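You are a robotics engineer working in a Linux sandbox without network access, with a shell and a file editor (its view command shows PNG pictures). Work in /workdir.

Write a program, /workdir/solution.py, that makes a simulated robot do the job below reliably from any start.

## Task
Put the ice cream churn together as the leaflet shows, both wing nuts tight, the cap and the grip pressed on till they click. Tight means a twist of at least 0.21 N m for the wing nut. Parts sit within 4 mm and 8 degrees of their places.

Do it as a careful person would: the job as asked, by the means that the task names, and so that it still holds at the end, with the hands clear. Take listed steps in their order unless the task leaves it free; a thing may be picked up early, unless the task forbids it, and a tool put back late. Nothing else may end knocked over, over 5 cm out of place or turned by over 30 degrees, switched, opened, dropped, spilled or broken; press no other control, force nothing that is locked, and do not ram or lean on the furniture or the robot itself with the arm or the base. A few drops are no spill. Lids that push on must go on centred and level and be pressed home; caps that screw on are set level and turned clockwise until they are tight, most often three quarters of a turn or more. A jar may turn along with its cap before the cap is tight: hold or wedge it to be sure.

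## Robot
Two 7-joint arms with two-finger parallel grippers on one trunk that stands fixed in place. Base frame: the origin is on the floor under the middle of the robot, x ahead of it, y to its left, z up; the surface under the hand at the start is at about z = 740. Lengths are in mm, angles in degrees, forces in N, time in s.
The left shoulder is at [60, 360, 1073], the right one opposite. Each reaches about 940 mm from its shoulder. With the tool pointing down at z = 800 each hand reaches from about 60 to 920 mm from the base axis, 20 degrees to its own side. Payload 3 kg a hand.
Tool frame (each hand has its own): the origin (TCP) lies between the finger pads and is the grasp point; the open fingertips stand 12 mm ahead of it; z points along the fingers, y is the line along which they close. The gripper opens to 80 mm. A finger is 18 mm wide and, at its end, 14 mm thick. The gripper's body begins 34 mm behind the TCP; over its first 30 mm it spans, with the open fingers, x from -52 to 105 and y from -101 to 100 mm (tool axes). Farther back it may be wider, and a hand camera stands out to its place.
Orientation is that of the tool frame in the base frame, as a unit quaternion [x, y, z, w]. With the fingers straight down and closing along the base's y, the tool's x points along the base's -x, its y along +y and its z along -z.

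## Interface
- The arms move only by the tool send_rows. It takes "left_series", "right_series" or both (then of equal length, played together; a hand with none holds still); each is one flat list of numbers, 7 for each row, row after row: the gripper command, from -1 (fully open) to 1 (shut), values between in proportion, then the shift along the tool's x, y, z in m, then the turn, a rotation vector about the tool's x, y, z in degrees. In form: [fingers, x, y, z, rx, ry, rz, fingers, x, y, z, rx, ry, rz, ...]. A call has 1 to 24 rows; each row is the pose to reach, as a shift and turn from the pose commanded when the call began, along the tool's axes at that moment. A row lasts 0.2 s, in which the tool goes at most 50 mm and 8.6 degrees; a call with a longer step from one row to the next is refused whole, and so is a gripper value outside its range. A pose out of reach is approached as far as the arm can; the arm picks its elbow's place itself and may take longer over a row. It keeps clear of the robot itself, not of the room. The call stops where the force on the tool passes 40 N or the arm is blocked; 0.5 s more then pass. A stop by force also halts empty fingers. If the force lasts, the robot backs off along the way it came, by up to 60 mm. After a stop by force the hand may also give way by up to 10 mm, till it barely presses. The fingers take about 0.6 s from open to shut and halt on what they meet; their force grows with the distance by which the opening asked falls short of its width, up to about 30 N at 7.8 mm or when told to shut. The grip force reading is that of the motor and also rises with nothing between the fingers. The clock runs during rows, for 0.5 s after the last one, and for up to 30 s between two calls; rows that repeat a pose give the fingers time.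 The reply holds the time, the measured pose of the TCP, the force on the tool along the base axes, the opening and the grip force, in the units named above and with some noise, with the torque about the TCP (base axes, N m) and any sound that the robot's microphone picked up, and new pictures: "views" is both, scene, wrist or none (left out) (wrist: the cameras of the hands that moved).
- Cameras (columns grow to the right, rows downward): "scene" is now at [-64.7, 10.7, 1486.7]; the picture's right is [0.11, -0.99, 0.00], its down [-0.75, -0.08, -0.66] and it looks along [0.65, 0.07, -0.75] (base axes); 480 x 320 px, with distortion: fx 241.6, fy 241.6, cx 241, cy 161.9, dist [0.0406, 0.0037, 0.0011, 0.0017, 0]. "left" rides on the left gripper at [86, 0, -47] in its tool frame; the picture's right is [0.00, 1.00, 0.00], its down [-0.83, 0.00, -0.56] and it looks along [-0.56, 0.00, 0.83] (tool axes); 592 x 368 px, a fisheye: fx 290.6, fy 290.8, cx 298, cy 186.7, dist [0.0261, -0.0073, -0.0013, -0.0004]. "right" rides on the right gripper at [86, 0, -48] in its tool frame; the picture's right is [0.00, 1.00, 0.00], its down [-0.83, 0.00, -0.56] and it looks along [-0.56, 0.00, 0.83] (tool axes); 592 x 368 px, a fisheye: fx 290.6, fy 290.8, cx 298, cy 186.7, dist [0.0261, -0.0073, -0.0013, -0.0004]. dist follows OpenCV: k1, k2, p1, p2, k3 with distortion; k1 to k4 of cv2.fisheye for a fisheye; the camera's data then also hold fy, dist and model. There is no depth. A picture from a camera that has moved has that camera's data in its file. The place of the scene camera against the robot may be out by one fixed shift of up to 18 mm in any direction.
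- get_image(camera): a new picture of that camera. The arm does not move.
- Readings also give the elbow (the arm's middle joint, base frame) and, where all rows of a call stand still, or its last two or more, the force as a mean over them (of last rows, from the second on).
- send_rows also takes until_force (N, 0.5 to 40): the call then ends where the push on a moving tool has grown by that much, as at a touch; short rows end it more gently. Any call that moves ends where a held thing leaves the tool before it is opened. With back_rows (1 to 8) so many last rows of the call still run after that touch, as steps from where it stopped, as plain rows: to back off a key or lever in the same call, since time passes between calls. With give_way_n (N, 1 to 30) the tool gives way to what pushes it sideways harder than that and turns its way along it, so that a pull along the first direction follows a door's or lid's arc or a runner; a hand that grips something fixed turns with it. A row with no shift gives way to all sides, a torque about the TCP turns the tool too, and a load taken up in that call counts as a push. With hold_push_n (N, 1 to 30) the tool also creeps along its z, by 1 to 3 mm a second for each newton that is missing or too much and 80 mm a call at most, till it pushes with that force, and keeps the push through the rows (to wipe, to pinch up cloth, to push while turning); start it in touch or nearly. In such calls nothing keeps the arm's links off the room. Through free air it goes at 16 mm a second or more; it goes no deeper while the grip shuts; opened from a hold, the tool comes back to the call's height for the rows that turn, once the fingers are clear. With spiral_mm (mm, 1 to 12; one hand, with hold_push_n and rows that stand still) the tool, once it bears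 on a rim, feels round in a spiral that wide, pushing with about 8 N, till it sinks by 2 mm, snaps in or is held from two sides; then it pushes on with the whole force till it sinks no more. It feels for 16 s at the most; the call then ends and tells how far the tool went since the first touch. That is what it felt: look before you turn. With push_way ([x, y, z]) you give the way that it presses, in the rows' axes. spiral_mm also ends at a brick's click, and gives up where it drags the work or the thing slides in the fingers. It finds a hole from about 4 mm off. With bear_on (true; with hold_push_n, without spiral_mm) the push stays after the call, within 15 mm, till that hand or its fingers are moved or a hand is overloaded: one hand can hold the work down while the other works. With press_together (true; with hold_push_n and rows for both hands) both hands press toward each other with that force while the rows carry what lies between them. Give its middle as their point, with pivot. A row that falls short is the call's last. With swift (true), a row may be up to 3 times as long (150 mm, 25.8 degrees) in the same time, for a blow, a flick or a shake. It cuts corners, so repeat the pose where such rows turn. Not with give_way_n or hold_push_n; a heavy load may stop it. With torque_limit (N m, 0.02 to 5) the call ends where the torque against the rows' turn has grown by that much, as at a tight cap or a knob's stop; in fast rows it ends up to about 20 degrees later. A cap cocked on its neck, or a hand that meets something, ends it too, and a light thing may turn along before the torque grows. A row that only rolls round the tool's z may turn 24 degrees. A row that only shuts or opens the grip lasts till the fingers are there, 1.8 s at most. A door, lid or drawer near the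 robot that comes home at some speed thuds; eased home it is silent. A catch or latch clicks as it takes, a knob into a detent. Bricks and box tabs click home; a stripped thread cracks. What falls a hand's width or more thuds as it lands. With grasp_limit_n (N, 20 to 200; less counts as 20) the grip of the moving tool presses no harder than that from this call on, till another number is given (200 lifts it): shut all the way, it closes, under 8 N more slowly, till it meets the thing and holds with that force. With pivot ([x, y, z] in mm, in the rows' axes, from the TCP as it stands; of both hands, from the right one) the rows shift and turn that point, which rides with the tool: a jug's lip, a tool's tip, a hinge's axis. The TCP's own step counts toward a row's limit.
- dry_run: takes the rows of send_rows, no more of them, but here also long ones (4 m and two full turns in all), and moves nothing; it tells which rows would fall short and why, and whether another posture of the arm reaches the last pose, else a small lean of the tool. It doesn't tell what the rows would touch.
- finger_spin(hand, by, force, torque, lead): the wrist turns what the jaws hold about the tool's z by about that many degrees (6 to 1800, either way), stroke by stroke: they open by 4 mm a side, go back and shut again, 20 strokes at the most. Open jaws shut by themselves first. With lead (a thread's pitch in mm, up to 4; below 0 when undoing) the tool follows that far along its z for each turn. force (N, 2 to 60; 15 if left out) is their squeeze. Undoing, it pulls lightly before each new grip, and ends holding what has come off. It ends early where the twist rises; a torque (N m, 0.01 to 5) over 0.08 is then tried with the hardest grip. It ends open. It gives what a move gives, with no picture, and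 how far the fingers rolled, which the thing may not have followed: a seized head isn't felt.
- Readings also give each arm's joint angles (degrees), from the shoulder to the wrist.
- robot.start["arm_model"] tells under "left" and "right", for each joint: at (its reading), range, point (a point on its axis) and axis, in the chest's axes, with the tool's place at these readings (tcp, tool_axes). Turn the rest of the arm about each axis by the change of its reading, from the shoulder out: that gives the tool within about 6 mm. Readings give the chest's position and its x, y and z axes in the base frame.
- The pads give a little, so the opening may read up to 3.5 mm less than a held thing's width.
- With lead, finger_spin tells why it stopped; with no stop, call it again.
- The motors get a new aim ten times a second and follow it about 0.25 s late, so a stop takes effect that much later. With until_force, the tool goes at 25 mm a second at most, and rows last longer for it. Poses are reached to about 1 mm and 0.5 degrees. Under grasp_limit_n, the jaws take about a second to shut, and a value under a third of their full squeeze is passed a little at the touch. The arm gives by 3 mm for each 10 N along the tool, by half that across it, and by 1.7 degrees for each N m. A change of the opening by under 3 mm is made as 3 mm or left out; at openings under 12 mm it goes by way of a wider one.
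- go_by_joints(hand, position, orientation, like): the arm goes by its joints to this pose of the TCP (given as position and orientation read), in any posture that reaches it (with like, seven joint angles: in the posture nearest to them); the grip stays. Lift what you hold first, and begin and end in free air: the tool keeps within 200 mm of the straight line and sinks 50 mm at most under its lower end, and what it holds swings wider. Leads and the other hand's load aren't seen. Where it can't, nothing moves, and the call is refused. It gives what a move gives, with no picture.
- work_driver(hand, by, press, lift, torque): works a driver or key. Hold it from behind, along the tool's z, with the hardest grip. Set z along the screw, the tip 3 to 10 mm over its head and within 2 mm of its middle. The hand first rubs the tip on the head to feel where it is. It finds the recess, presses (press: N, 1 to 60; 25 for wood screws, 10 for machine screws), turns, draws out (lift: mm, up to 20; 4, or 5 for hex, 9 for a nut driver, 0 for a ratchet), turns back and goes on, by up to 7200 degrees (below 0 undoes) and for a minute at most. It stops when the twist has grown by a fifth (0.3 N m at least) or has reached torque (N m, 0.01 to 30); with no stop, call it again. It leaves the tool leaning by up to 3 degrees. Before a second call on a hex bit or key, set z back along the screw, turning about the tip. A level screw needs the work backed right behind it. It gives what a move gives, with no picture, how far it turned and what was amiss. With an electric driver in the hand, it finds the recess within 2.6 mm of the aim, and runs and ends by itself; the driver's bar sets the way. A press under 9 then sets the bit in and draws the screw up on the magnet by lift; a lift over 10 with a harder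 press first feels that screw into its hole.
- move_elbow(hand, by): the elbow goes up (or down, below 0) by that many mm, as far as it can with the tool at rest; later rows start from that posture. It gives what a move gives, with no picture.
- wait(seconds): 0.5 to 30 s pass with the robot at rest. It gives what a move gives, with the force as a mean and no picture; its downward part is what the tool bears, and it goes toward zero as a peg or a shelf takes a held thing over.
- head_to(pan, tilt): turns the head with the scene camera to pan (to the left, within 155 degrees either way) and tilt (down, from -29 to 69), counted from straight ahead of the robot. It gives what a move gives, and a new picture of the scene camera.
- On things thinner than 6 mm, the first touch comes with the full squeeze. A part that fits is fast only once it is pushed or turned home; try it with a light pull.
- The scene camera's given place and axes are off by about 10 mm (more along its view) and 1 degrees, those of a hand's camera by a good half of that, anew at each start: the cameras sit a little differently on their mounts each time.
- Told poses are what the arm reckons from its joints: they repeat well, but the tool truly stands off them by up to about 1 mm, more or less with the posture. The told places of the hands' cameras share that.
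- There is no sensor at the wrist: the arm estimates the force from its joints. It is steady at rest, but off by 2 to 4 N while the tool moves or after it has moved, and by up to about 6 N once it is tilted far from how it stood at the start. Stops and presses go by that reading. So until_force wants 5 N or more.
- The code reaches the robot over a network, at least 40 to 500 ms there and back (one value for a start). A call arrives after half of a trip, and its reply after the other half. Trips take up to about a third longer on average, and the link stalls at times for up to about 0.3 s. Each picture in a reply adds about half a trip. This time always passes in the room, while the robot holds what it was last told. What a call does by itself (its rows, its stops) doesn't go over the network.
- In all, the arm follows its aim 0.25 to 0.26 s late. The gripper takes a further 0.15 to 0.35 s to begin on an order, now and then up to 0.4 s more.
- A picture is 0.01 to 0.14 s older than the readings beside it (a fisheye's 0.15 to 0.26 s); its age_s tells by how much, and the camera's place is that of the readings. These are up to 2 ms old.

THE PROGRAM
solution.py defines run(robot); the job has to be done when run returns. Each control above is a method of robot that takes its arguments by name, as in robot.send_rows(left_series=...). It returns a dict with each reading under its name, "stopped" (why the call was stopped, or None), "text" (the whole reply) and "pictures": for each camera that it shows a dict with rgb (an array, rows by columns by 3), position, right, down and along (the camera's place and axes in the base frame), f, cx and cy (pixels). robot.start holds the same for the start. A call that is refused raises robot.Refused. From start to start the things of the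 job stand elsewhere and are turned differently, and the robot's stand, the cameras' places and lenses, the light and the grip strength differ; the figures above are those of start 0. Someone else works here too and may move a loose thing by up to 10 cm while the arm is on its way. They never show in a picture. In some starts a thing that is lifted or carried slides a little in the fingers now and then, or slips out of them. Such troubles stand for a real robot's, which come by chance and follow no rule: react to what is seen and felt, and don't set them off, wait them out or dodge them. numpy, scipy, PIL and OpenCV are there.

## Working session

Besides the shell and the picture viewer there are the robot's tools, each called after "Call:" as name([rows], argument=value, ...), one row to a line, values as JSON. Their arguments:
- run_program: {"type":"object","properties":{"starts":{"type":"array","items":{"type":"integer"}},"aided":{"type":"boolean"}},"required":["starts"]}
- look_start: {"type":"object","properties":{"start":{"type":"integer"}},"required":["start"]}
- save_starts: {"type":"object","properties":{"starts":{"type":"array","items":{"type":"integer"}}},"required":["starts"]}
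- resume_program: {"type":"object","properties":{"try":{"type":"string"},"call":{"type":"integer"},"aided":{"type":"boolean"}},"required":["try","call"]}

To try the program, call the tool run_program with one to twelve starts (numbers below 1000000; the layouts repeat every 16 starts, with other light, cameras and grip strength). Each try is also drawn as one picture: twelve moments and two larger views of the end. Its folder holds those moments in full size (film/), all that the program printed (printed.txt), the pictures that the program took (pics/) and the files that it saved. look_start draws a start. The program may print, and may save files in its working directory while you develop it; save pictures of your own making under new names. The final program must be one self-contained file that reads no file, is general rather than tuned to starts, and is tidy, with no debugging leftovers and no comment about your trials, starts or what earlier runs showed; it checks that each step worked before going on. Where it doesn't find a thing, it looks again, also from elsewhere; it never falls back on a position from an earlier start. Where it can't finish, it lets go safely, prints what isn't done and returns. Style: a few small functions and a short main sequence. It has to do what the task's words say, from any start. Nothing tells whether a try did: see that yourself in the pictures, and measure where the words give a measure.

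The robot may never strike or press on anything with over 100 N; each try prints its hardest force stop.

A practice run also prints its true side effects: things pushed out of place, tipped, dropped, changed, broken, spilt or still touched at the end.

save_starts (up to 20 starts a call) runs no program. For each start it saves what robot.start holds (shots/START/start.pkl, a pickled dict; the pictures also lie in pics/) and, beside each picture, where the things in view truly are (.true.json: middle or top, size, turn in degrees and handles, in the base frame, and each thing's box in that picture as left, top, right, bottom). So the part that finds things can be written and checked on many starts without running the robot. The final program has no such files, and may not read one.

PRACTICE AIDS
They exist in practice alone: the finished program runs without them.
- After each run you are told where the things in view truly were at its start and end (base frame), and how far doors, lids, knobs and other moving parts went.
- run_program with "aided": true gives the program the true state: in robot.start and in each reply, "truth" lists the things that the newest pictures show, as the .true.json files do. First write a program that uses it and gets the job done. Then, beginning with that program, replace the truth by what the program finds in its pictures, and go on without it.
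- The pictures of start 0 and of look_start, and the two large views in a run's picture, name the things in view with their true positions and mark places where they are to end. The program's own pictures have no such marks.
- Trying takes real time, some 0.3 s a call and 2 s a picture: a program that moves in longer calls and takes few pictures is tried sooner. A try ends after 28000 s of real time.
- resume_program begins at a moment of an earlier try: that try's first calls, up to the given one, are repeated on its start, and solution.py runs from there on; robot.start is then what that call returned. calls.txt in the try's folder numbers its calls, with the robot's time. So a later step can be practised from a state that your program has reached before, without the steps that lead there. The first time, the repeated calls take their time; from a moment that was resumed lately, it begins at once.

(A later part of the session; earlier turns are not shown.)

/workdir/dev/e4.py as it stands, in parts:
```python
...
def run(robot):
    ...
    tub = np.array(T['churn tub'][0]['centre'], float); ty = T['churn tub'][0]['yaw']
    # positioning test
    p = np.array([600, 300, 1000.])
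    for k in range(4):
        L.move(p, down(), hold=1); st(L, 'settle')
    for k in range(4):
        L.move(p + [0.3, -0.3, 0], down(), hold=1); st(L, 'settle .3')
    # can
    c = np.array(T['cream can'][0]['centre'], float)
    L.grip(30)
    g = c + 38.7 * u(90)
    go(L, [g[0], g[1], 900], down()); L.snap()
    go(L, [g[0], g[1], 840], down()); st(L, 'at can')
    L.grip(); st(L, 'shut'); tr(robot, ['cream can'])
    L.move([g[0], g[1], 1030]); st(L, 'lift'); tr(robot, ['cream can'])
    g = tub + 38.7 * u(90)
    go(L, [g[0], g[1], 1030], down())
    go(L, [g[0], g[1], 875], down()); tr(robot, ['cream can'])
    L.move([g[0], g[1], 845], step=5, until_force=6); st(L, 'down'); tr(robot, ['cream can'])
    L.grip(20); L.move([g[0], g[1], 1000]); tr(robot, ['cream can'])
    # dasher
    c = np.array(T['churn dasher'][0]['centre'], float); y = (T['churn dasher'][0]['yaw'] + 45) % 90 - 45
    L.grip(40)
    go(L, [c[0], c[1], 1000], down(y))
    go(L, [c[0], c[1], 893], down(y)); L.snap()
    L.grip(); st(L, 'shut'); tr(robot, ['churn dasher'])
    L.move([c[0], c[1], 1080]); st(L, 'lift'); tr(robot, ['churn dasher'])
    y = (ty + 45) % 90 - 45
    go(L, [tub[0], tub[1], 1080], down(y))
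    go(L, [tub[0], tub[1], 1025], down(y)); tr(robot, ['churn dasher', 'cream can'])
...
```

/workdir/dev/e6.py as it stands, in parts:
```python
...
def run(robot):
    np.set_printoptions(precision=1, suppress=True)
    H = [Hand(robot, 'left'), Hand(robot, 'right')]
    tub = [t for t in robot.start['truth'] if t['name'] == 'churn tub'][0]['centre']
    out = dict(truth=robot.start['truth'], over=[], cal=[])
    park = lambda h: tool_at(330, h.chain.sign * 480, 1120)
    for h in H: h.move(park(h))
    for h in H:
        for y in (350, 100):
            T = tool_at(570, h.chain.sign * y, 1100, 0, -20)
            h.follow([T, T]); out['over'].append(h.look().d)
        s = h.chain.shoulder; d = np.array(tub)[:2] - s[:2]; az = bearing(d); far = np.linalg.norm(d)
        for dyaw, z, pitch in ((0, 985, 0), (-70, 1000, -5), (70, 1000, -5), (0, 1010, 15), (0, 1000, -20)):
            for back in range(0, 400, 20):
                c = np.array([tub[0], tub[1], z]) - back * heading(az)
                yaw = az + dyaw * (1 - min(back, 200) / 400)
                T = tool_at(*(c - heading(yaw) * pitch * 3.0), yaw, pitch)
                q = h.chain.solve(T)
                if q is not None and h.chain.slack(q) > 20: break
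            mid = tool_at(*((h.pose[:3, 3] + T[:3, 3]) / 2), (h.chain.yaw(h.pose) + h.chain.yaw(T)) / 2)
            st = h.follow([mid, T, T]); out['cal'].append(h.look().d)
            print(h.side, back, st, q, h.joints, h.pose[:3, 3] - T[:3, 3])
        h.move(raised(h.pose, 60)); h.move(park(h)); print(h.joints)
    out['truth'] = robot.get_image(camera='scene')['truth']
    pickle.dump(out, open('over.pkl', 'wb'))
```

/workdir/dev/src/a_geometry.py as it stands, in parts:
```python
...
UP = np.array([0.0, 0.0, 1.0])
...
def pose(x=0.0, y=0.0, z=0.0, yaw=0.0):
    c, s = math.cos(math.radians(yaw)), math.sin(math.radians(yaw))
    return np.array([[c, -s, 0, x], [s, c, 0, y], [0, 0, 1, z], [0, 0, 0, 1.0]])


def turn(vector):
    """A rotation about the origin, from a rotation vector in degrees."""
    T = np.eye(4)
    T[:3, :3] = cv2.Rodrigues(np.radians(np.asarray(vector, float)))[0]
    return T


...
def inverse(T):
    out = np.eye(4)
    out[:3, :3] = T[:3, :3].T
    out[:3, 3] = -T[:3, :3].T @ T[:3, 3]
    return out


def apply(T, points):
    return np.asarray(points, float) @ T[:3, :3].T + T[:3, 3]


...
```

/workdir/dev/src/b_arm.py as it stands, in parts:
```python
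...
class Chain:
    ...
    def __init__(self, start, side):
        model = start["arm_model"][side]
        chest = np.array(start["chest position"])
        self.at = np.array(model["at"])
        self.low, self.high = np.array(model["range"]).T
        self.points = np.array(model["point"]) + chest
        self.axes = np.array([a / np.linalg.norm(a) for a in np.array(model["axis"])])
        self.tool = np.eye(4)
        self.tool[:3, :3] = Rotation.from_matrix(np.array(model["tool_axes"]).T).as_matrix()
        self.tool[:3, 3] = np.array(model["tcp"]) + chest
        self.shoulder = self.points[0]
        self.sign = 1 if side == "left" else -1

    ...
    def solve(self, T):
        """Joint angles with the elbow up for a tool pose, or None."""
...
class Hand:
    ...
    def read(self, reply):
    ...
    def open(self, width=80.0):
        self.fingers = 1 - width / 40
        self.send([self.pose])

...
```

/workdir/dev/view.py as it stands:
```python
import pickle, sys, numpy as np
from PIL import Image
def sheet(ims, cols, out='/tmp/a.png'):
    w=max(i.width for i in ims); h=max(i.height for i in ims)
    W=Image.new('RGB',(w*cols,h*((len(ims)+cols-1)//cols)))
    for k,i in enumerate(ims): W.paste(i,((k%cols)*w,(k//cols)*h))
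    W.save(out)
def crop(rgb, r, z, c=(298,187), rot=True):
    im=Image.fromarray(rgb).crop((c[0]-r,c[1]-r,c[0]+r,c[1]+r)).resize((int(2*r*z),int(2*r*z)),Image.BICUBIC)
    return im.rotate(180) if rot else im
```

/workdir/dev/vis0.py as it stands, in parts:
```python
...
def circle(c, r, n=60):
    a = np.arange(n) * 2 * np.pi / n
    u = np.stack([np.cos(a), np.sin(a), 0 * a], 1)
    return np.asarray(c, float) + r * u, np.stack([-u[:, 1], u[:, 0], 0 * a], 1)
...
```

View /tmp/a.png

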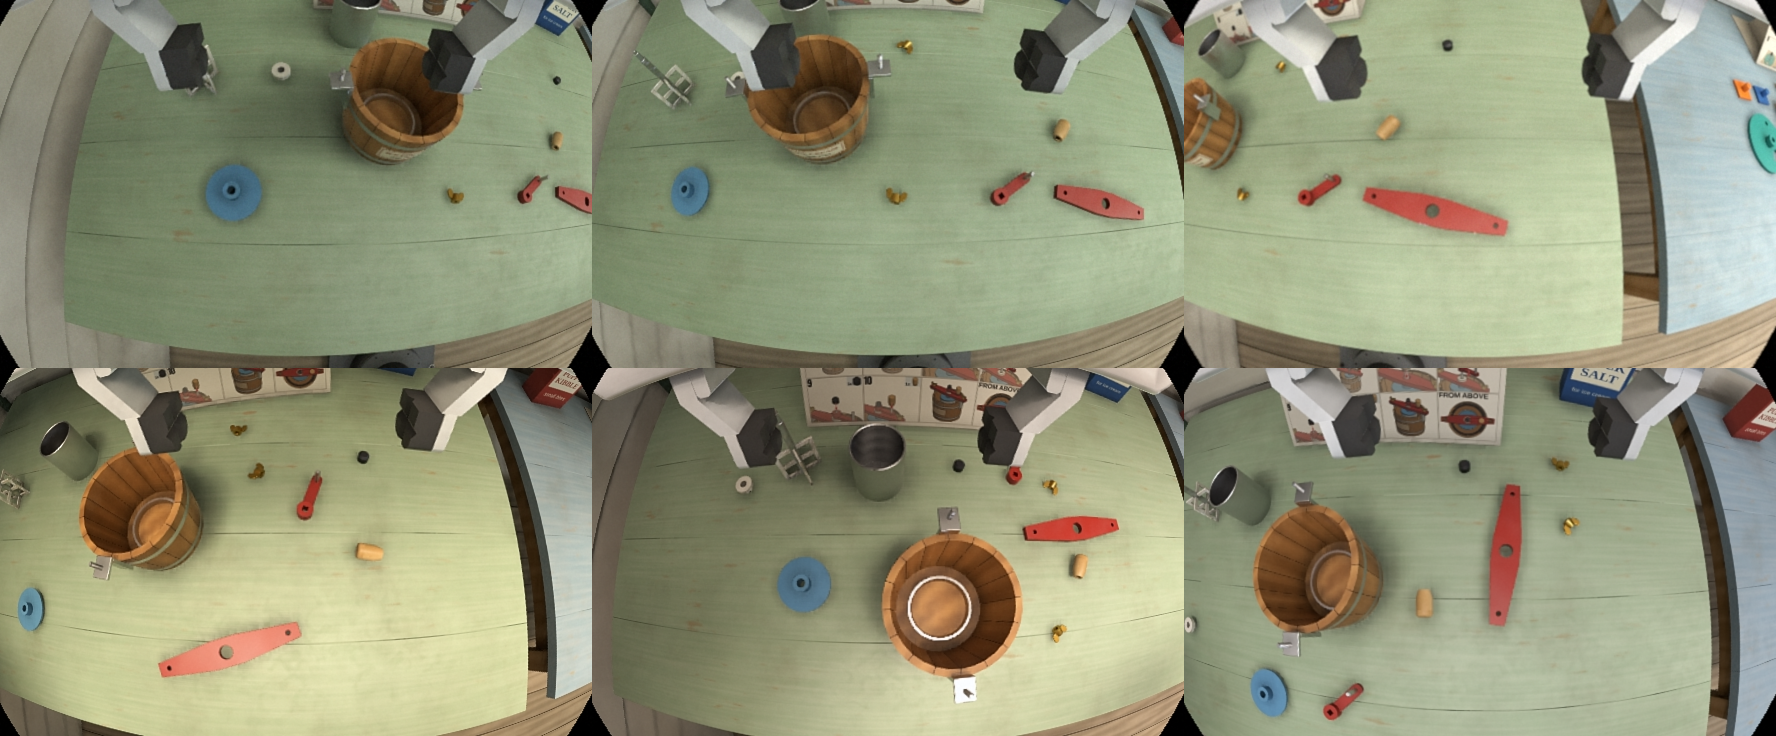

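```bash
cd /workdir/dev; cat > src/c_shapes.py <<'EOF'
# ---------------------------------------------------------------- models of the parts

def stencil(loops):
    """A test for whether 2D points lie well inside an outline; further loops are holes in it."""
    low = np.min(loops[0], axis=0) - 1
    size = np.ceil((np.max(loops[0], axis=0) + 1 - low) * 5).astype(int)
    mask = np.zeros(size[::-1], np.uint8)
    cv2.fillPoly(mask, [np.round((np.array(loop) - low) * 5).astype(np.int32) for loop in loops], 1)
    mask = cv2.erode(mask, np.ones((5, 5), np.uint8)).astype(bool)

    def inside(u, v):
        i = np.clip((u - low[0]) * 5 + 0.5, 0, size[0] - 1).astype(int)
        return mask[np.clip((v - low[1]) * 5 + 0.5, 0, size[1] - 1).astype(int), i]
    return inside


def spread(a, b, step):
    n = max(1, round(np.linalg.norm(np.subtract(b, a)) / step))
    return a + ((np.arange(n) + 0.5) / n)[:, None] * np.subtract(b, a)


def edge(a, b, normal1, normal2, step):
    """Rows of point, tangent and the normals of both faces along a straight edge."""
    tangent = np.subtract(b, a) / np.linalg.norm(np.subtract(b, a))
    return [[p, tangent, normal1, normal2] for p in spread(a, b, step)]


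def lathe(outline, step, x=0.0):
    """A turned solid; the outline of (radius, height) corners runs anticlockwise."""
    corners = np.array([[r, 0, z] for r, z in outline], float)
    runs = np.roll(corners, -1, axis=0) - corners
    normals = np.c_[runs[:, 2], runs[:, 1], -runs[:, 0]] / np.linalg.norm(runs, axis=1)[:, None]
    rows = []
    for i, corner in enumerate(corners):
        ring = np.array([corner, [0, 1, 0], normals[i - 1], normals[i]])
        count = max(12, round(2 * math.pi * corner[0] / step)) if corner[0] > 0 else 0
        rows += [apply(pose(yaw=360 * k / count), ring) for k in range(count)]
        if normals[i][0] > 0.3:
            sides = [apply(pose(yaw=a), normals[i]) for a in (-5, 5)]
            seam = np.array(edge(corner, corner + runs[i], *sides, step))
            rows += [row for a in range(0, 360, 10) for row in apply(pose(yaw=a), seam)]
    rows = np.array(rows)
    rows[:, 0, 0] += x
    flat = stencil([outline + [(-r, z) for r, z in outline[::-1]]] if outline[0][0] == 0 else [outline])
    return rows, lambda p: flat(np.hypot(p[..., 0] - x, p[..., 1]), p[..., 2])


def prism(loops, bottom, top, step, frame=np.eye(4)):
    """An extruded solid; the first loop runs anticlockwise, and so do the holes that follow it."""
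    rows = []
    for k, loop in enumerate(loops):
        corners = np.c_[loop, np.zeros(len(loop))]
        runs = np.roll(corners, -1, axis=0) - corners
        normals = np.cross(runs, UP) / np.linalg.norm(runs, axis=1)[:, None] * (-1 if k else 1)
        for i, corner in enumerate(corners):
            for z, face in ((bottom, -UP), (top, UP)):
                rows += edge(corner + z * UP, corner + runs[i] + z * UP, normals[i], face, step)
            rows += edge(corner + bottom * UP, corner + top * UP, normals[i - 1], normals[i], step)
    rows = np.array(rows) @ frame[:3, :3].T
    rows[:, 0] += frame[:3, 3]
    flat, back = stencil(loops), inverse(frame)

    def inside(points):
        p = apply(back, points)
        return flat(p[..., 0], p[..., 1]) & (p[..., 2] > bottom + 0.3) & (p[..., 2] < top - 0.3)
    return rows, inside


def disc(radius, x=0.0, count=24):
    return [(x + radius * math.cos(a), radius * math.sin(a)) for a in np.arange(count) * 2 * math.pi / count]


def oblong(x0, x1, half):
    return [(x0, -half), (x1, -half), (x1, half), (x0, half)]


def pin(radius, bottom, top, x=0.0):
    return lathe([(0, bottom), (radius, bottom), (radius, top - 0.8), (radius - 0.8, top), (0, top)], 1.5, x)


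class Shape:
    """A rigid part: the edges that a camera can see, and the room that it takes."""

    def __init__(self, *solids):
        self.tests = [inside for _, inside in solids]
        self.points, self.tangents, *self.normals = np.concatenate([rows for rows, _ in solids]).swapaxes(0, 1)
        self.crease = (self.normals[0] * self.normals[1]).sum(1) < 0.75
        self.low, self.high = self.points.min(0), self.points.max(0)
        self.middle = (self.low + self.high) / 2
        self.radius = float(np.linalg.norm(self.points - self.middle, axis=1).max())
        cloud = np.random.default_rng(0).uniform(self.low, self.high, (20000, 3))
        self.cloud = cloud[self.inside(cloud)][:400]

    def inside(self, points):
        return np.any([test(points) for test in self.tests], axis=0)

    def hides(self, T, points, eye):
        """Which points the part, standing at T, hides from the eye."""
        start = apply(inverse(T), points)
        way = apply(inverse(T), eye) - start
        way /= np.linalg.norm(way, axis=1)[:, None]
        with np.errstate(divide="ignore", invalid="ignore"):
            ends = np.sort([(self.low - start) / way, (self.high - start) / way], axis=0)
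        near, far = np.maximum(ends[0].max(1), 0.5), ends[1].min(1)
        hidden = far > near
        depth = near[hidden, None] + (far - near)[hidden, None] * np.linspace(0, 1, 36) ** 1.5
        hidden[hidden] = self.inside(start[hidden, None] + depth[..., None] * way[hidden, None]).any(1)
        return hidden

    def edges(self, T, eye, others=()):
        """The points and tangents of the edges in sight, and which of them are outlines."""
        to_eye = apply(inverse(T), eye) - self.points
        first, second = ((n * to_eye).sum(1) > 0 for n in self.normals)
        outline = first != second
        keep = np.flatnonzero(outline | (self.crease & first))
        for shape, at in [(self, T), *others]:
            keep = keep[~shape.hides(at, apply(T, self.points[keep]), eye)]
        return apply(T, self.points[keep]), self.tangents[keep] @ T[:3, :3].T, outline[keep]


STUD = 95.0
CRANK_PIN = 59.5
WING = [(5.5, 2.5), (13.0, 6.0), (16.5, 14.0), (15.0, 19.0), (11.0, 20.0), (8.5, 18.0), (4.5, 10.5)]
PADDLE = [oblong(4, 34.5, 35), [(5.5, -29), (28.5, -29), (28.5, -3), (5.5, -3)],
          [(5.5, 3), (28.5, 3), (28.5, 29), (5.5, 29)]]
YOKE = [(112, -11.5), (112, 11.5), (20, 22), (-20, 22), (-112, 11.5), (-112, -11.5), (-20, -22), (20, -22)]
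ARM = [(10, -9), (10, 9)][::-1] + [(CRANK_PIN + y, -x) for x, y in disc(9, count=12)[:7]]

TUB = Shape(
    lathe([(0, 0), (72, 0), (82, 124.5), (73, 124.5), (63.7, 14), (0, 14)], 7),
    lathe([(43, 13), (47.2, 13), (47.2, 24.5), (43, 24.5)], 7),
    *(prism([oblong(80.2, 108, 12)], 135.5, 138.7, 4, pose(yaw=yaw)) for yaw in (0, 180)),
    *(pin(3, 138, 164, x) for x in (-STUD, STUD)))
SHAPES = {
    "can": Shape(lathe([(0, 0), (40, 0), (40, 104.5), (37.3, 104.5), (37.3, 4), (0, 4)], 5)),
    "dasher": Shape(
        lathe([(0, 0), (5.5, 0), (5.5, 142), (0, 142)], 4), prism([oblong(-4, 4, 4)], 141, 160, 2.5), pin(3, 159, 168),
        *(prism(PADDLE, -1.6, 1.6, 5, pose(z=35, yaw=yaw) @ turn([90, 0, 0])) for yaw in (0, 90, 180, 270))),
    "lid": Shape(lathe([(6.2, 0), (36, 0), (36, 4), (41, 4), (41, 8), (12.3, 9), (12.3, 24), (6.2, 24)], 3)),
    "yoke": Shape(prism([YOKE, disc(10.3), disc(3.5, STUD, 12), disc(3.5, -STUD, 12)], 0, 12, 5)),
    "nut": Shape(lathe([(3, 0), (7.5, 0), (5.5, 11), (3, 11)], 1.5),
                 *(prism([WING], -1.8, 1.8, 1.5, pose(yaw=yaw) @ turn([90, 0, 0])) for yaw in (0, 180))),
    "bush": Shape(lathe([(6, 0), (10, 0), (10, 12), (15, 12), (15, 20), (6, 20)], 2)),
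    "crank": Shape(prism([disc(13, count=36), oblong(-4.4, 4.4, 4.4)], 0, 16, 2), prism([ARM], 0, 7, 3),
                   pin(3.5, 6, 38, CRANK_PIN)),
    "cap": Shape(lathe([(0, 0), (10, 0), (10, 13), (6, 17), (0, 17)], 1.5)),
    "grip": Shape(lathe([(3.8, 0), (9, 0), (12.5, 12), (12.5, 36), (9.5, 40), (3.8, 40)][:5] + [(0.1, 40), (0.1, 30), (3.8, 30)], 2)),
}


EOF
cat > src/d_vision.py <<'EOF'
# ---------------------------------------------------------------- measuring in pictures

FINGER = [[(x, y, z) for x in (-9, 9) for y in (0, 14) for z in (-6, 12)],
          [(x, y, z) for x in (-10, 10) for y, z in ((8, -6), (15, -6), (14, -40), (28, -40), (27, -24))]]


class View:
    """A picture from a hand's fisheye camera, with the hand's state at that moment."""

    def __init__(self, picture, hand):
        self.hand, self.tool, self.width, self.load = hand, hand.pose, hand.width, hand.load
        self.rgb = picture["rgb"]
        self.image = cv2.GaussianBlur(np.sqrt(self.rgb.astype(np.float32) + 8) * 16, (0, 0), 0.6)
        self.told = np.eye(4)
        axes = np.array([picture["right"], picture["down"], picture["along"]]).T
        self.told[:3, :3], self.told[:3, 3] = Rotation.from_matrix(axes).as_matrix(), picture["position"]
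        self.focal = np.array([picture["f"], picture["fy"]])
        self.centre = np.array([picture["cx"], picture["cy"]])
        self.lens = np.r_[picture["dist"][::-1], 1]
        self.cache = {}

    def cached(self, name, make):
        key = (name, self.hand.mount.tobytes() if name in ("camera", "open") else None)
        if key not in self.cache:
            self.cache[key] = make()
        return self.cache[key]

    @property
    def camera(self):
        mount = self.hand.mount
        return self.cached("camera", lambda: self.told @ pose(*mount[:3]) @ turn(mount[3:]))

    @property
    def eye(self):
        return self.camera[:3, 3]

    def project(self, points):
        p = (points - self.eye) @ self.camera[:3, :3]
        r = np.hypot(p[..., 0], p[..., 1]) + 1e-9
        angle = np.arctan2(r, p[..., 2])
        return p[..., :2] * (angle * np.polyval(self.lens, angle ** 2) / r)[..., None] * self.focal + self.centre

    def on_level(self, pixels, z):
        """Where the rays through the pixels meet a level plane."""
        m = (np.asarray(pixels, float) - self.centre) / self.focal
        angle = bent = np.hypot(m[..., 0], m[..., 1]) + 1e-9
        for _ in range(5):
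            angle = bent / np.polyval(self.lens, angle ** 2)
        rays = np.concatenate([m * (np.sin(angle) / bent)[..., None], np.cos(angle)[..., None]], -1)
        rays = rays @ self.camera[:3, :3].T
        return self.eye + rays * ((z - self.eye[2]) / np.minimum(rays[..., 2], -0.05))[..., None]

    def open_mask(self):
        """The pixels that are neither at the border nor behind a finger."""
        rows, columns = np.indices(self.rgb.shape[:2])
        mask = (np.hypot(columns - self.centre[0], rows - self.centre[1]) < 1.07 * self.focal[0]).astype(np.uint8)
        for piece, side in itertools.product(FINGER, (-1, 1)):
            corners = (np.array(piece) + [0, self.width / 2, 0]) * [1, side, 1]
            cv2.fillConvexPoly(mask, cv2.convexHull(self.project(apply(self.tool, corners)).astype(np.int32)), 0)
        return cv2.erode(mask, np.ones((7, 7), np.uint8), borderValue=0)

    def shows(self, pixels):
        return pick(self.cached("open", self.open_mask), pixels, cv2.INTER_NEAREST) > 0

    def slopes(self):
        dx, dy = (cv2.Sobel(self.image, cv2.CV_32F, *order, scale=0.125) for order in ((1, 0), (0, 1)))
        return np.dstack([(dx * dx).sum(2), (dx * dy).sum(2), (dy * dy).sum(2)])

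    def edges(self, shape, T, others=()):
        """A model's visible edges: points, pixels, normals in the picture, and the pixels' change with a shift."""
        others = [*others, (self.load.shape, self.tool @ self.load.grasp)] if self.load else others
        points, tangents, outline = shape.edges(T, self.eye, [o for o in others if o[0] is not shape])
        pixels = self.project(points)
        keep = self.shows(pixels) if len(points) else outline
        points, tangents, outline, pixels = points[keep], tangents[keep], outline[keep], pixels[keep]
        shift = np.stack([self.project(points + 0.1 * axis) - pixels for axis in np.eye(3)], -1) / 0.1
        along = np.einsum("nij,nj->ni", shift, tangents)
        normals = along[:, ::-1] * [-1, 1] / (np.linalg.norm(along, axis=1)[:, None] + 1e-9)
        return points, pixels, normals, shift, np.where(outline, 1.0, 0.4)

    def support(self, pixels, normals):
        """From 0 to 1, how clearly the picture has an edge with these normals at these pixels."""
        xx, xy, yy = np.moveaxis(pick(self.cached("slopes", self.slopes), pixels), -1, 0)
        across = xx * normals[..., 0] ** 2 + 2 * xy * normals[..., 0] * normals[..., 1] + yy * normals[..., 1] ** 2
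        slope = np.sqrt(np.maximum(across - 3 * (xx + yy - across), 0))
        return slope * slope / (slope * slope + 4 * slope + 30)

    def nearest_edges(self, pixels, normals, reach):
        """How far along its normal each pixel is from an edge in the picture, and how clear that edge is."""
        steps = np.arange(-reach - 1, reach + 1.01, 0.25)
        lines = pixels[:, None] + steps[:, None] * normals[:, None]
        aside = normals[:, None, ::-1] * [-1, 1]
        profile = sum(pick(self.image, lines + k * aside, cv2.INTER_CUBIC) for k in (-0.8, 0, 0.8)) / 3
        slope = np.linalg.norm(profile[:, 4:] - profile[:, :-4], axis=2)
        before, here, after, steps = slope[:, :-2], slope[:, 1:-1], slope[:, 2:], steps[3:-3]
        merit = ((here >= before) & (here > after)) * np.sqrt(here) * np.exp(-(steps / reach) ** 2)
        best = (np.arange(len(pixels)), merit.argmax(1))
        bend = np.minimum(before[best] - 2 * here[best] + after[best], -1e-6)
        offset = steps[best[1]] + np.clip(0.125 * (before[best] - after[best]) / bend, -0.2, 0.2)
        return offset, (merit[best] > 0) * np.clip((here[best] - 2.5) / 8, 0, 1)


def pick(image, pixels, way=cv2.INTER_LINEAR):
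    """An image's values at an array of pixels."""
    grid = pixels.astype(np.float32).reshape(-1, *pixels.shape[-2:])
    if grid.size == 0:
        return np.zeros(pixels.shape[:-1] + image.shape[2:], image.dtype)
    return cv2.remap(image, grid, None, way).reshape(pixels.shape[:-1] + image.shape[2:])


def about(point, T):
    """The motion T with its rotation taken about a point."""
    return pose(*point) @ T @ pose(*-np.asarray(point))


def search(shape, T, views, span, turns=(0,), others=(), steps=9):
    """Slides and turns the model over the level to where the pictures back its edges best."""
    line = np.linspace(-span, span, 2 * steps + 1)
    shifts = np.array([(x, y, 0) for x in line for y in line])
    best = (0.0, T)
    for angle in turns:
        turned = about(apply(T, shape.middle), pose(yaw=angle)) @ T
        total, count = np.zeros(len(shifts)), 10.0
        for view in views:
            _, pixels, normals, shift, weight = view.edges(shape, turned, others)
            total += view.support(pixels + np.einsum("nij,sj->sni", shift, shifts), normals) @ weight
            count += weight.sum()
        if total.max() / count > best[0]:
            best = (total.max() / count, pose(*shifts[total.argmax()]) @ turned)
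    return best[1]


def fit(shape, T, views, doubt, others=(), reaches=(3, 2, 1.5, 1.5), mount_doubt=None):
    """Fits a model's pose to the edges in the pictures. Returns it with the share of edges that agree.

    doubt is how far the pose may be off: a shift and a turn about the base axes. With mount_doubt
    the camera's place on its hand is fitted too.
    """
    doubt = np.r_[doubt, np.zeros(6) if mount_doubt is None else mount_doubt] + 1e-4
    total, agreed = np.zeros(12), 0.0
    for reach in reaches:
        middle, rows = apply(T, shape.middle), []
        for view in views:
            points, pixels, normals, shift, weight = view.edges(shape, T, others)
            offset, clear = view.nearest_edges(pixels, normals, reach)
            along, axes = np.einsum("ni,nij->nj", normals, shift), view.camera[:3, :3]
            rows.append(np.c_[along, np.radians(np.cross(points - middle, along)), -along @ axes,
                              -np.radians(np.cross(points - view.eye, along)) @ axes, offset, clear, weight])
        rows = np.concatenate(rows)
        J, (offset, clear, weight) = rows[:, :12], rows[:, 12:].T
        step = np.zeros(12)
        for _ in range(8):
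            trust = 4 * clear * weight / (1 + ((offset - J @ step) / (0.4 * reach)) ** 2) ** 2
            step = np.linalg.solve((J.T * trust) @ J + np.diag(doubt ** -2), (J.T * trust) @ offset - total / doubt ** 2)
        total += step
        T = pose(*step[:3]) @ about(middle, turn(step[3:6])) @ T
        if mount_doubt is not None:
            views[0].hand.mount = views[0].hand.mount + step[6:]
        agreed = float((clear * weight)[abs(offset - J @ step) < 0.7].sum() / (weight.sum() + 5))
    return T, agreed


EOF
cat > dv.py <<'EOF'
import pickle, time, glob, sys, os
from PIL import Image
from view import sheet
for f in sorted(glob.glob('/workdir/dev/src/[a-y]_*.py')): exec(compile(open(f).read(), f, 'exec'))
np.set_printoptions(precision=2, suppress=True, linewidth=200)
class FH:
    def __init__(s, side): s.side = side; s.mount = np.zeros(6); s.load = None
def mkview(d, H):
    h = H[d['side']]; h.pose = d['pose']; h.width = d['width']; h.load = None
    return View(d['pic'], h)
def hands(): return {'left': FH('left'), 'right': FH('right')}
NAMES = {'churn tub': 'tub', 'cream can': 'can', 'churn dasher': 'dasher', 'can lid': 'lid', 'churn yoke': 'yoke', 'bearing bush': 'bush', 'churn crank': 'crank', 'wing nut': 'nut', 'shaft cap': 'cap', 'crank grip': 'grip'}
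def shape_of(n): return TUB if n == 'tub' else SHAPES[n]
def true_pose(t):
    n = NAMES[t['name']]; S = shape_of(n)
    R = pose(yaw=t['yaw']) @ (turn([0, -t['tilt'], 0]) if n == 'grip' else turn([t['tilt'], 0, 0]))
    return pose(*(np.array(t['centre']) - R[:3, :3] @ S.middle + (0.5 * UP if n in ('can', 'cap', 'grip') else 0))) @ R
def overlay(v, items, z=400, pad=10, others=(), box=None):
    uv = np.concatenate([v.edges(S, T, others)[1] for S, T in items] + [np.zeros((0, 2))])
    if box is None:
        if not len(uv): return Image.new('RGB', (z, z))
        lo = np.maximum(uv.min(0) - pad, 0).astype(int); hi = np.minimum(uv.max(0) + pad, [592, 368]).astype(int)
    else: lo, hi = np.array(box[:2]), np.array(box[2:])
    im = v.rgb[lo[1]:hi[1], lo[0]:hi[0]]; k = z / max(im.shape[:2])
    im = cv2.resize(im, None, fx=k, fy=k, interpolation=cv2.INTER_CUBIC)
    for p in (uv - lo + 0.5) * k - 0.5: cv2.circle(im, (int(p[0] * 16), int(p[1] * 16)), 16, (255, 0, 255), -1, cv2.LINE_AA, 4)
    return Image.fromarray(im).rotate(180)
def calibrated(s, run='008'):
    o = pickle.load(open(f'/workdir/runs/{run}_start{s}/over.pkl', 'rb')); H = hands()
    over = [mkview(d, H) for d in o['over']]; cal = [mkview(d, H) for d in o['cal']]
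    T0 = true_pose([t for t in o['truth'] if t['name'] == 'churn tub'][0]); res = []
    for side in H:
        V = [v for v in cal if v.hand is H[side]]
        T, a = fit(TUB, T0, V, [5, 5, 0, 0, 0, 3], reaches=(12, 10, 8, 6, 4, 3, 2, 2, 1.5, 1.5), mount_doubt=[5, 5, 5, .6, .6, .6])
        res.append((T, a, V))
    return o, H, over, cal, T0, res
EOF
cat > t_cal.py <<'EOF'
t0 = __import__('time').time()
from dv import *
print('load', time.time() - t0)
for s in range(12):
    t = time.time(); o, H, over, cal, T0, res = calibrated(s)
    for (T, a, V), h in zip(res, H.values()):
        per = np.array([fit(TUB, T, [v], [2, 2, 2, 0, 0, 1])[0][:3, 3] - T[:3, 3] for v in V])
        print(s, h.side[0], h.mount, T[:2, 3] - T0[:2, 3], round(a, 2), per.std(0))
print(time.time() - t)
EOF
python3 t_cal.py
```

```text
load 0.49385833740234375
0 l [ 0.49  4.55 -0.28  0.22  0.21 -0.04] [ 0.25 -0.01] 0.74 [0.18 0.12 0.39]
0 r [-1.59  0.8  -3.95  0.26  0.08 -0.09] [0.01 1.34] 0.67 [0.16 0.23 0.24]
1 l [  1.9   -7.54 -17.17  -0.63   0.04   0.46] [ 0.04 -0.56] 0.72 [0.13 0.14 0.22]
1 r [-3.03  1.33  0.88 -0.44 -0.49 -0.72] [ 1.89 -0.67] 0.67 [0.1  0.11 0.45]
2 l [ -3.7    0.85 -10.36  -0.04   0.44   0.07] [0.25 0.24] 0.68 [0.46 0.28 0.42]
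2 r [ 3.01 -3.22 -5.11 -0.02  1.62 -0.93] [-0.37 -1.05] 0.49 [0.56 0.53 0.8 ]
3 l [-2.68  3.76 -9.54 -0.17  1.55  0.91] [-0.01 -1.83] 0.31 [0.42 0.53 0.99]
3 r [-0.98  3.31  0.43 -0.29  0.23  0.24] [-1.09  0.49] 0.62 [0.34 0.18 0.33]
4 l [ 1.76 -3.13 -2.06 -0.03 -0.24  0.22] [0.53 0.69] 0.7 [0.23 0.2  0.15]
4 r [ 1.45 -2.04  1.49  0.28 -0.23 -0.29] [0.4  1.16] 0.73 [0.19 0.19 0.28]
5 l [-9.26 -7.14  4.75 -2.73  1.86  0.89] [1.26 0.68] 0.32 [0.34 0.31 0.78]
5 r [ 0.26  3.72 -4.52  0.29  0.22 -0.14] [1.34 0.28] 0.68 [0.16 0.11 0.1 ]
6 l [ 0.46  1.   -8.08  0.53  0.32  0.37] [-0.79 -0.86] 0.7 [0.16 0.15 0.19]
6 r [ 5.76 -2.09 -5.87 -0.18  0.46  0.34] [0.01 0.65] 0.75 [0.1  0.14 0.18]
7 l [  2.35  -5.88 -14.14  -0.35  -0.02   0.3 ] [-0.11  0.67] 0.69 [0.27 0.1  0.14]
7 r [ 1.68 -1.47 -1.42 -0.71  0.34 -0.22] [ 0.32 -0.97] 0.74 [0.07 0.12 0.16]
8 l [ 3.05  3.78 12.29 -0.24  0.33  0.06] [-0.03  0.49] 0.78 [0.18 0.1  0.12]
8 r [ 1.39 -2.54 -3.39 -0.66  0.29 -0.1 ] [-0.56 -1.08] 0.58 [0.25 0.03 0.63]
9 l [-4.13 -1.14  0.75  0.94 -0.45 -0.12] [0.63 0.34] 0.49 [0.45 0.47 0.41]
9 r [-1.38 -3.19 -1.14 -0.43  0.36  0.47] [-0.34 -0.18] 0.78 [0.11 0.09 0.31]
10 l [-11.15  10.19  -8.94   2.6    3.97   0.07] [0.79 2.36] 0.22 [0.25 0.68 1.45]
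10 r [-1.16  0.46  4.93  0.31  0.02 -0.47] [ 0.18 -1.01] 0.6 [0.17 0.09 0.2 ]
11 l [ 3.02  1.52 -3.42 -0.29 -0.03 -0.  ] [0.44 0.82] 0.7 [0.31 0.21 0.14]
11 r [ 5.12  3.15 -4.39  0.33  1.06 -0.06] [-0.88 -0.66] 0.75 [0.12 0.06 0.23]
1.7222235202789307
```

```bash
cd /workdir/dev; wc -l src/*.py dv.py t_cal.py; cat src/a_geometry.py src/b_arm.py
```

```text
   87 src/a_geometry.py
  127 src/b_arm.py
  150 src/c_shapes.py
  162 src/d_vision.py
   36 dv.py
    9 t_cal.py
  571 total
"""Puts the ice cream churn together as its leaflet shows.

Each part is found with the hand cameras, measured by fitting a model of its edges, measured again
in the fingers, and lowered onto a seat that was measured with the same camera.
Lengths are in mm, angles in degrees, forces in N. A pose is a 4 x 4 matrix.
"""
import itertools
import math

import cv2
import numpy as np
from scipy.spatial.transform import Rotation

TABLE = 740.0
UP = np.array([0.0, 0.0, 1.0])


class Failed(Exception):
    """A step did not work."""


# ---------------------------------------------------------------- poses

def pose(x=0.0, y=0.0, z=0.0, yaw=0.0):
    c, s = math.cos(math.radians(yaw)), math.sin(math.radians(yaw))
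    return np.array([[c, -s, 0, x], [s, c, 0, y], [0, 0, 1, z], [0, 0, 0, 1.0]])


def turn(vector):
    """A rotation about the origin, from a rotation vector in degrees."""
    T = np.eye(4)
    T[:3, :3] = cv2.Rodrigues(np.radians(np.asarray(vector, float)))[0]
    return T


def turn_of(T):
    return Rotation.from_matrix(T[:3, :3]).as_rotvec(degrees=True)


def inverse(T):
    out = np.eye(4)
    out[:3, :3] = T[:3, :3].T
    out[:3, 3] = -T[:3, :3].T @ T[:3, 3]
    return out


def apply(T, points):
    return np.asarray(points, float) @ T[:3, :3].T + T[:3, 3]


def raised(T, dz):
    return pose(z=dz) @ T


def tool_at(x, y, z, yaw=0.0, pitch=0.0):
    """The tool pointing down. At yaw 0 its camera is on the robot's side; pitch lowers the camera."""
    return pose(x, y, z, yaw) @ turn([0, 180 - pitch, 0])


def yaw_pitch(T):
    """The yaw and pitch of a tool pose."""
    yaw = math.degrees(math.atan2(-T[0, 1], T[1, 1]))
    return yaw, math.degrees(math.atan2(T[:3, 2] @ heading(yaw), -T[2, 2]))


def heading(yaw):
    return pose(yaw=yaw)[:3, 0]


def bearing(v):
    return math.degrees(math.atan2(v[1], v[0]))


def wrap(angle, period=360.0):
    return (angle + period / 2) % period - period / 2


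def lean(T):
    """The angle between a pose's z and the vertical."""
    return math.degrees(math.acos(np.clip(T[2, 2], -1, 1)))


def apart(A, B):
    """The horizontal distance between two poses."""
    return float(np.hypot(*(A[:2, 3] - B[:2, 3])))


# ---------------------------------------------------------------- the arms

class Chain:
    """The joints of one arm."""

    def __init__(self, start, side):
        model = start["arm_model"][side]
        chest = np.array(start["chest position"])
        self.at = np.array(model["at"])
        self.low, self.high = np.array(model["range"]).T
        self.points = np.array(model["point"]) + chest
        self.axes = np.array([a / np.linalg.norm(a) for a in np.array(model["axis"])])
        self.tool = np.eye(4)
        self.tool[:3, :3] = Rotation.from_matrix(np.array(model["tool_axes"]).T).as_matrix()
        self.tool[:3, 3] = np.array(model["tcp"]) + chest
        self.shoulder = self.points[0]
        self.sign = 1 if side == "left" else -1

    def forward(self, q):
        """The tool's pose, and each joint's point and axis."""
        R, t = np.eye(3), np.zeros(3)
        points, axes = np.empty((7, 3)), np.empty((7, 3))
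        for i, angle in enumerate(np.radians(q - self.at)):
            points[i], axes[i] = R @ self.points[i] + t, R @ self.axes[i]
            R = R @ cv2.Rodrigues(self.axes[i] * angle)[0]
            t = points[i] - R @ self.points[i]
        T = np.eye(4)
        T[:3, :3], T[:3, 3] = R, t
        return T @ self.tool, points, axes

    def twist(self, T):
        """The tool's yaw against the arm's plane, counted the way the last joint can get there."""
        yaw = self.sign * (yaw_pitch(T)[0] - bearing(T[:3, 3] - self.shoulder))
        return wrap(yaw + 45) - 45

    def yaw(self, T):
        return self.sign * self.twist(T) + bearing(T[:3, 3] - self.shoulder)

    def solve(self, T):
        """Joint angles with the elbow up for a tool pose, or None."""
        azimuth = bearing(T[:3, 3] - self.shoulder)
        q = np.array([-self.sign * azimuth, 25, 0, 110, 0, 45, self.twist(T)])
        middle, half = (self.high + self.low) / 2, (self.high - self.low) / 2
        for _ in range(30):
            now, points, axes = self.forward(q)
            error = np.r_[(T[:3, 3] - now[:3, 3]) / 300, cv2.Rodrigues(T[:3, :3] @ now[:3, :3].T)[0].ravel()]
            size = np.linalg.norm(error)
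            if size < 0.003:
                return q
            J = np.r_[np.cross(axes, now[:3, 3] - points).T / 300, axes.T]
            ease = np.maximum(1 - ((q - middle) / half) ** 6, 0.02) * [1, 1, 0.3, 1, 1, 1, 1]
            step = ease * (J.T @ np.linalg.solve((J * ease) @ J.T + 1e-3 * np.eye(6), error * min(1, 0.4 / size)))
            q = np.clip(q + np.degrees(step), self.low, self.high)
        return None

    def slack(self, q):
        """How many degrees the posture keeps from a joint's end and from the stretched elbow."""
        return float(min((q - self.low).min(), (self.high - q).min(), q[3] - 30))

    def balls(self, q):
        """Centres of balls, 62 mm in radius, that cover the wrist and the forearm."""
        T, points, axes = self.forward(q)
        fore = points[4] + np.linspace(0, 0.7, 5)[:, None] * (points[3] - points[4])
        return np.r_[fore, [points[4] + s * 40 * axes[5] for s in (-1, 1)], apply(T, [[0, 0, -165], [0, 0, -230]])]


class Hand:
    """One arm with its gripper and camera."""

    def __init__(self, robot, side):
        self.robot, self.side = robot, side
        self.chain = Chain(robot.start, side)
        self.mount = np.zeros(6)
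        self.load = None
        self.read(robot.start)
        self.fingers = float(np.clip(1 - self.width / 40, -1, 1))

    def read(self, reply):
        self.reply = reply
        self.pose = np.eye(4)
        self.pose[:3, :3] = Rotation.from_quat(reply[self.side + "_orientation"]).as_matrix()
        self.pose[:3, 3] = reply[self.side + "_position"]
        self.force = np.array(reply[self.side + "_contact_force"], float)
        self.width = reply[self.side + "_grip_width"]
        self.joints = np.array(reply[self.side + "_joint angles"], float)
        return reply

    def series(self, poses):
        rows = []
        for T in poses:
            step = inverse(self.pose) @ T
            rows += [self.fingers, *(step[:3, 3] / 1000), *turn_of(step)]
        return {self.side + "_series": [float(v) for v in rows]}

    def send(self, poses, **options):
        """One call with a row for each pose. Returns why it stopped, or None."""
        return self.read(self.robot.send_rows(**self.series(poses), **options))["stopped"]

    def follow(self, waypoints, step=40.0, angle=7.5, **options):
        """Goes through the waypoints in straight lines. Returns why it stopped, or None."""
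        rows = []
        for A, B in zip([self.pose] + waypoints[:-1], waypoints):
            shift, rotation = B[:3, 3] - A[:3, 3], turn_of(inverse(A) @ B)
            n = max(1, math.ceil(max(np.linalg.norm(shift) / step, np.linalg.norm(rotation) / angle)))
            rows += [pose(*(shift * k / n)) @ A @ turn(rotation * k / n) for k in range(1, n + 1)]
        while rows:
            n = 24 if np.linalg.norm(turn_of(inverse(self.pose) @ rows[min(23, len(rows) - 1)])) < 150 else 12
            stopped = self.send(rows[:n], **options)
            if stopped:
                return stopped
            rows = rows[n:]
        return None

    def move(self, T, **options):
        return self.follow([T], **options)

    def open(self, width=80.0):
        self.fingers = 1 - width / 40
        self.send([self.pose])

    def shut(self):
        self.open(0.0)

    def look(self):
        return View(self.robot.get_image(camera=self.side)["pictures"][self.side], self)
```

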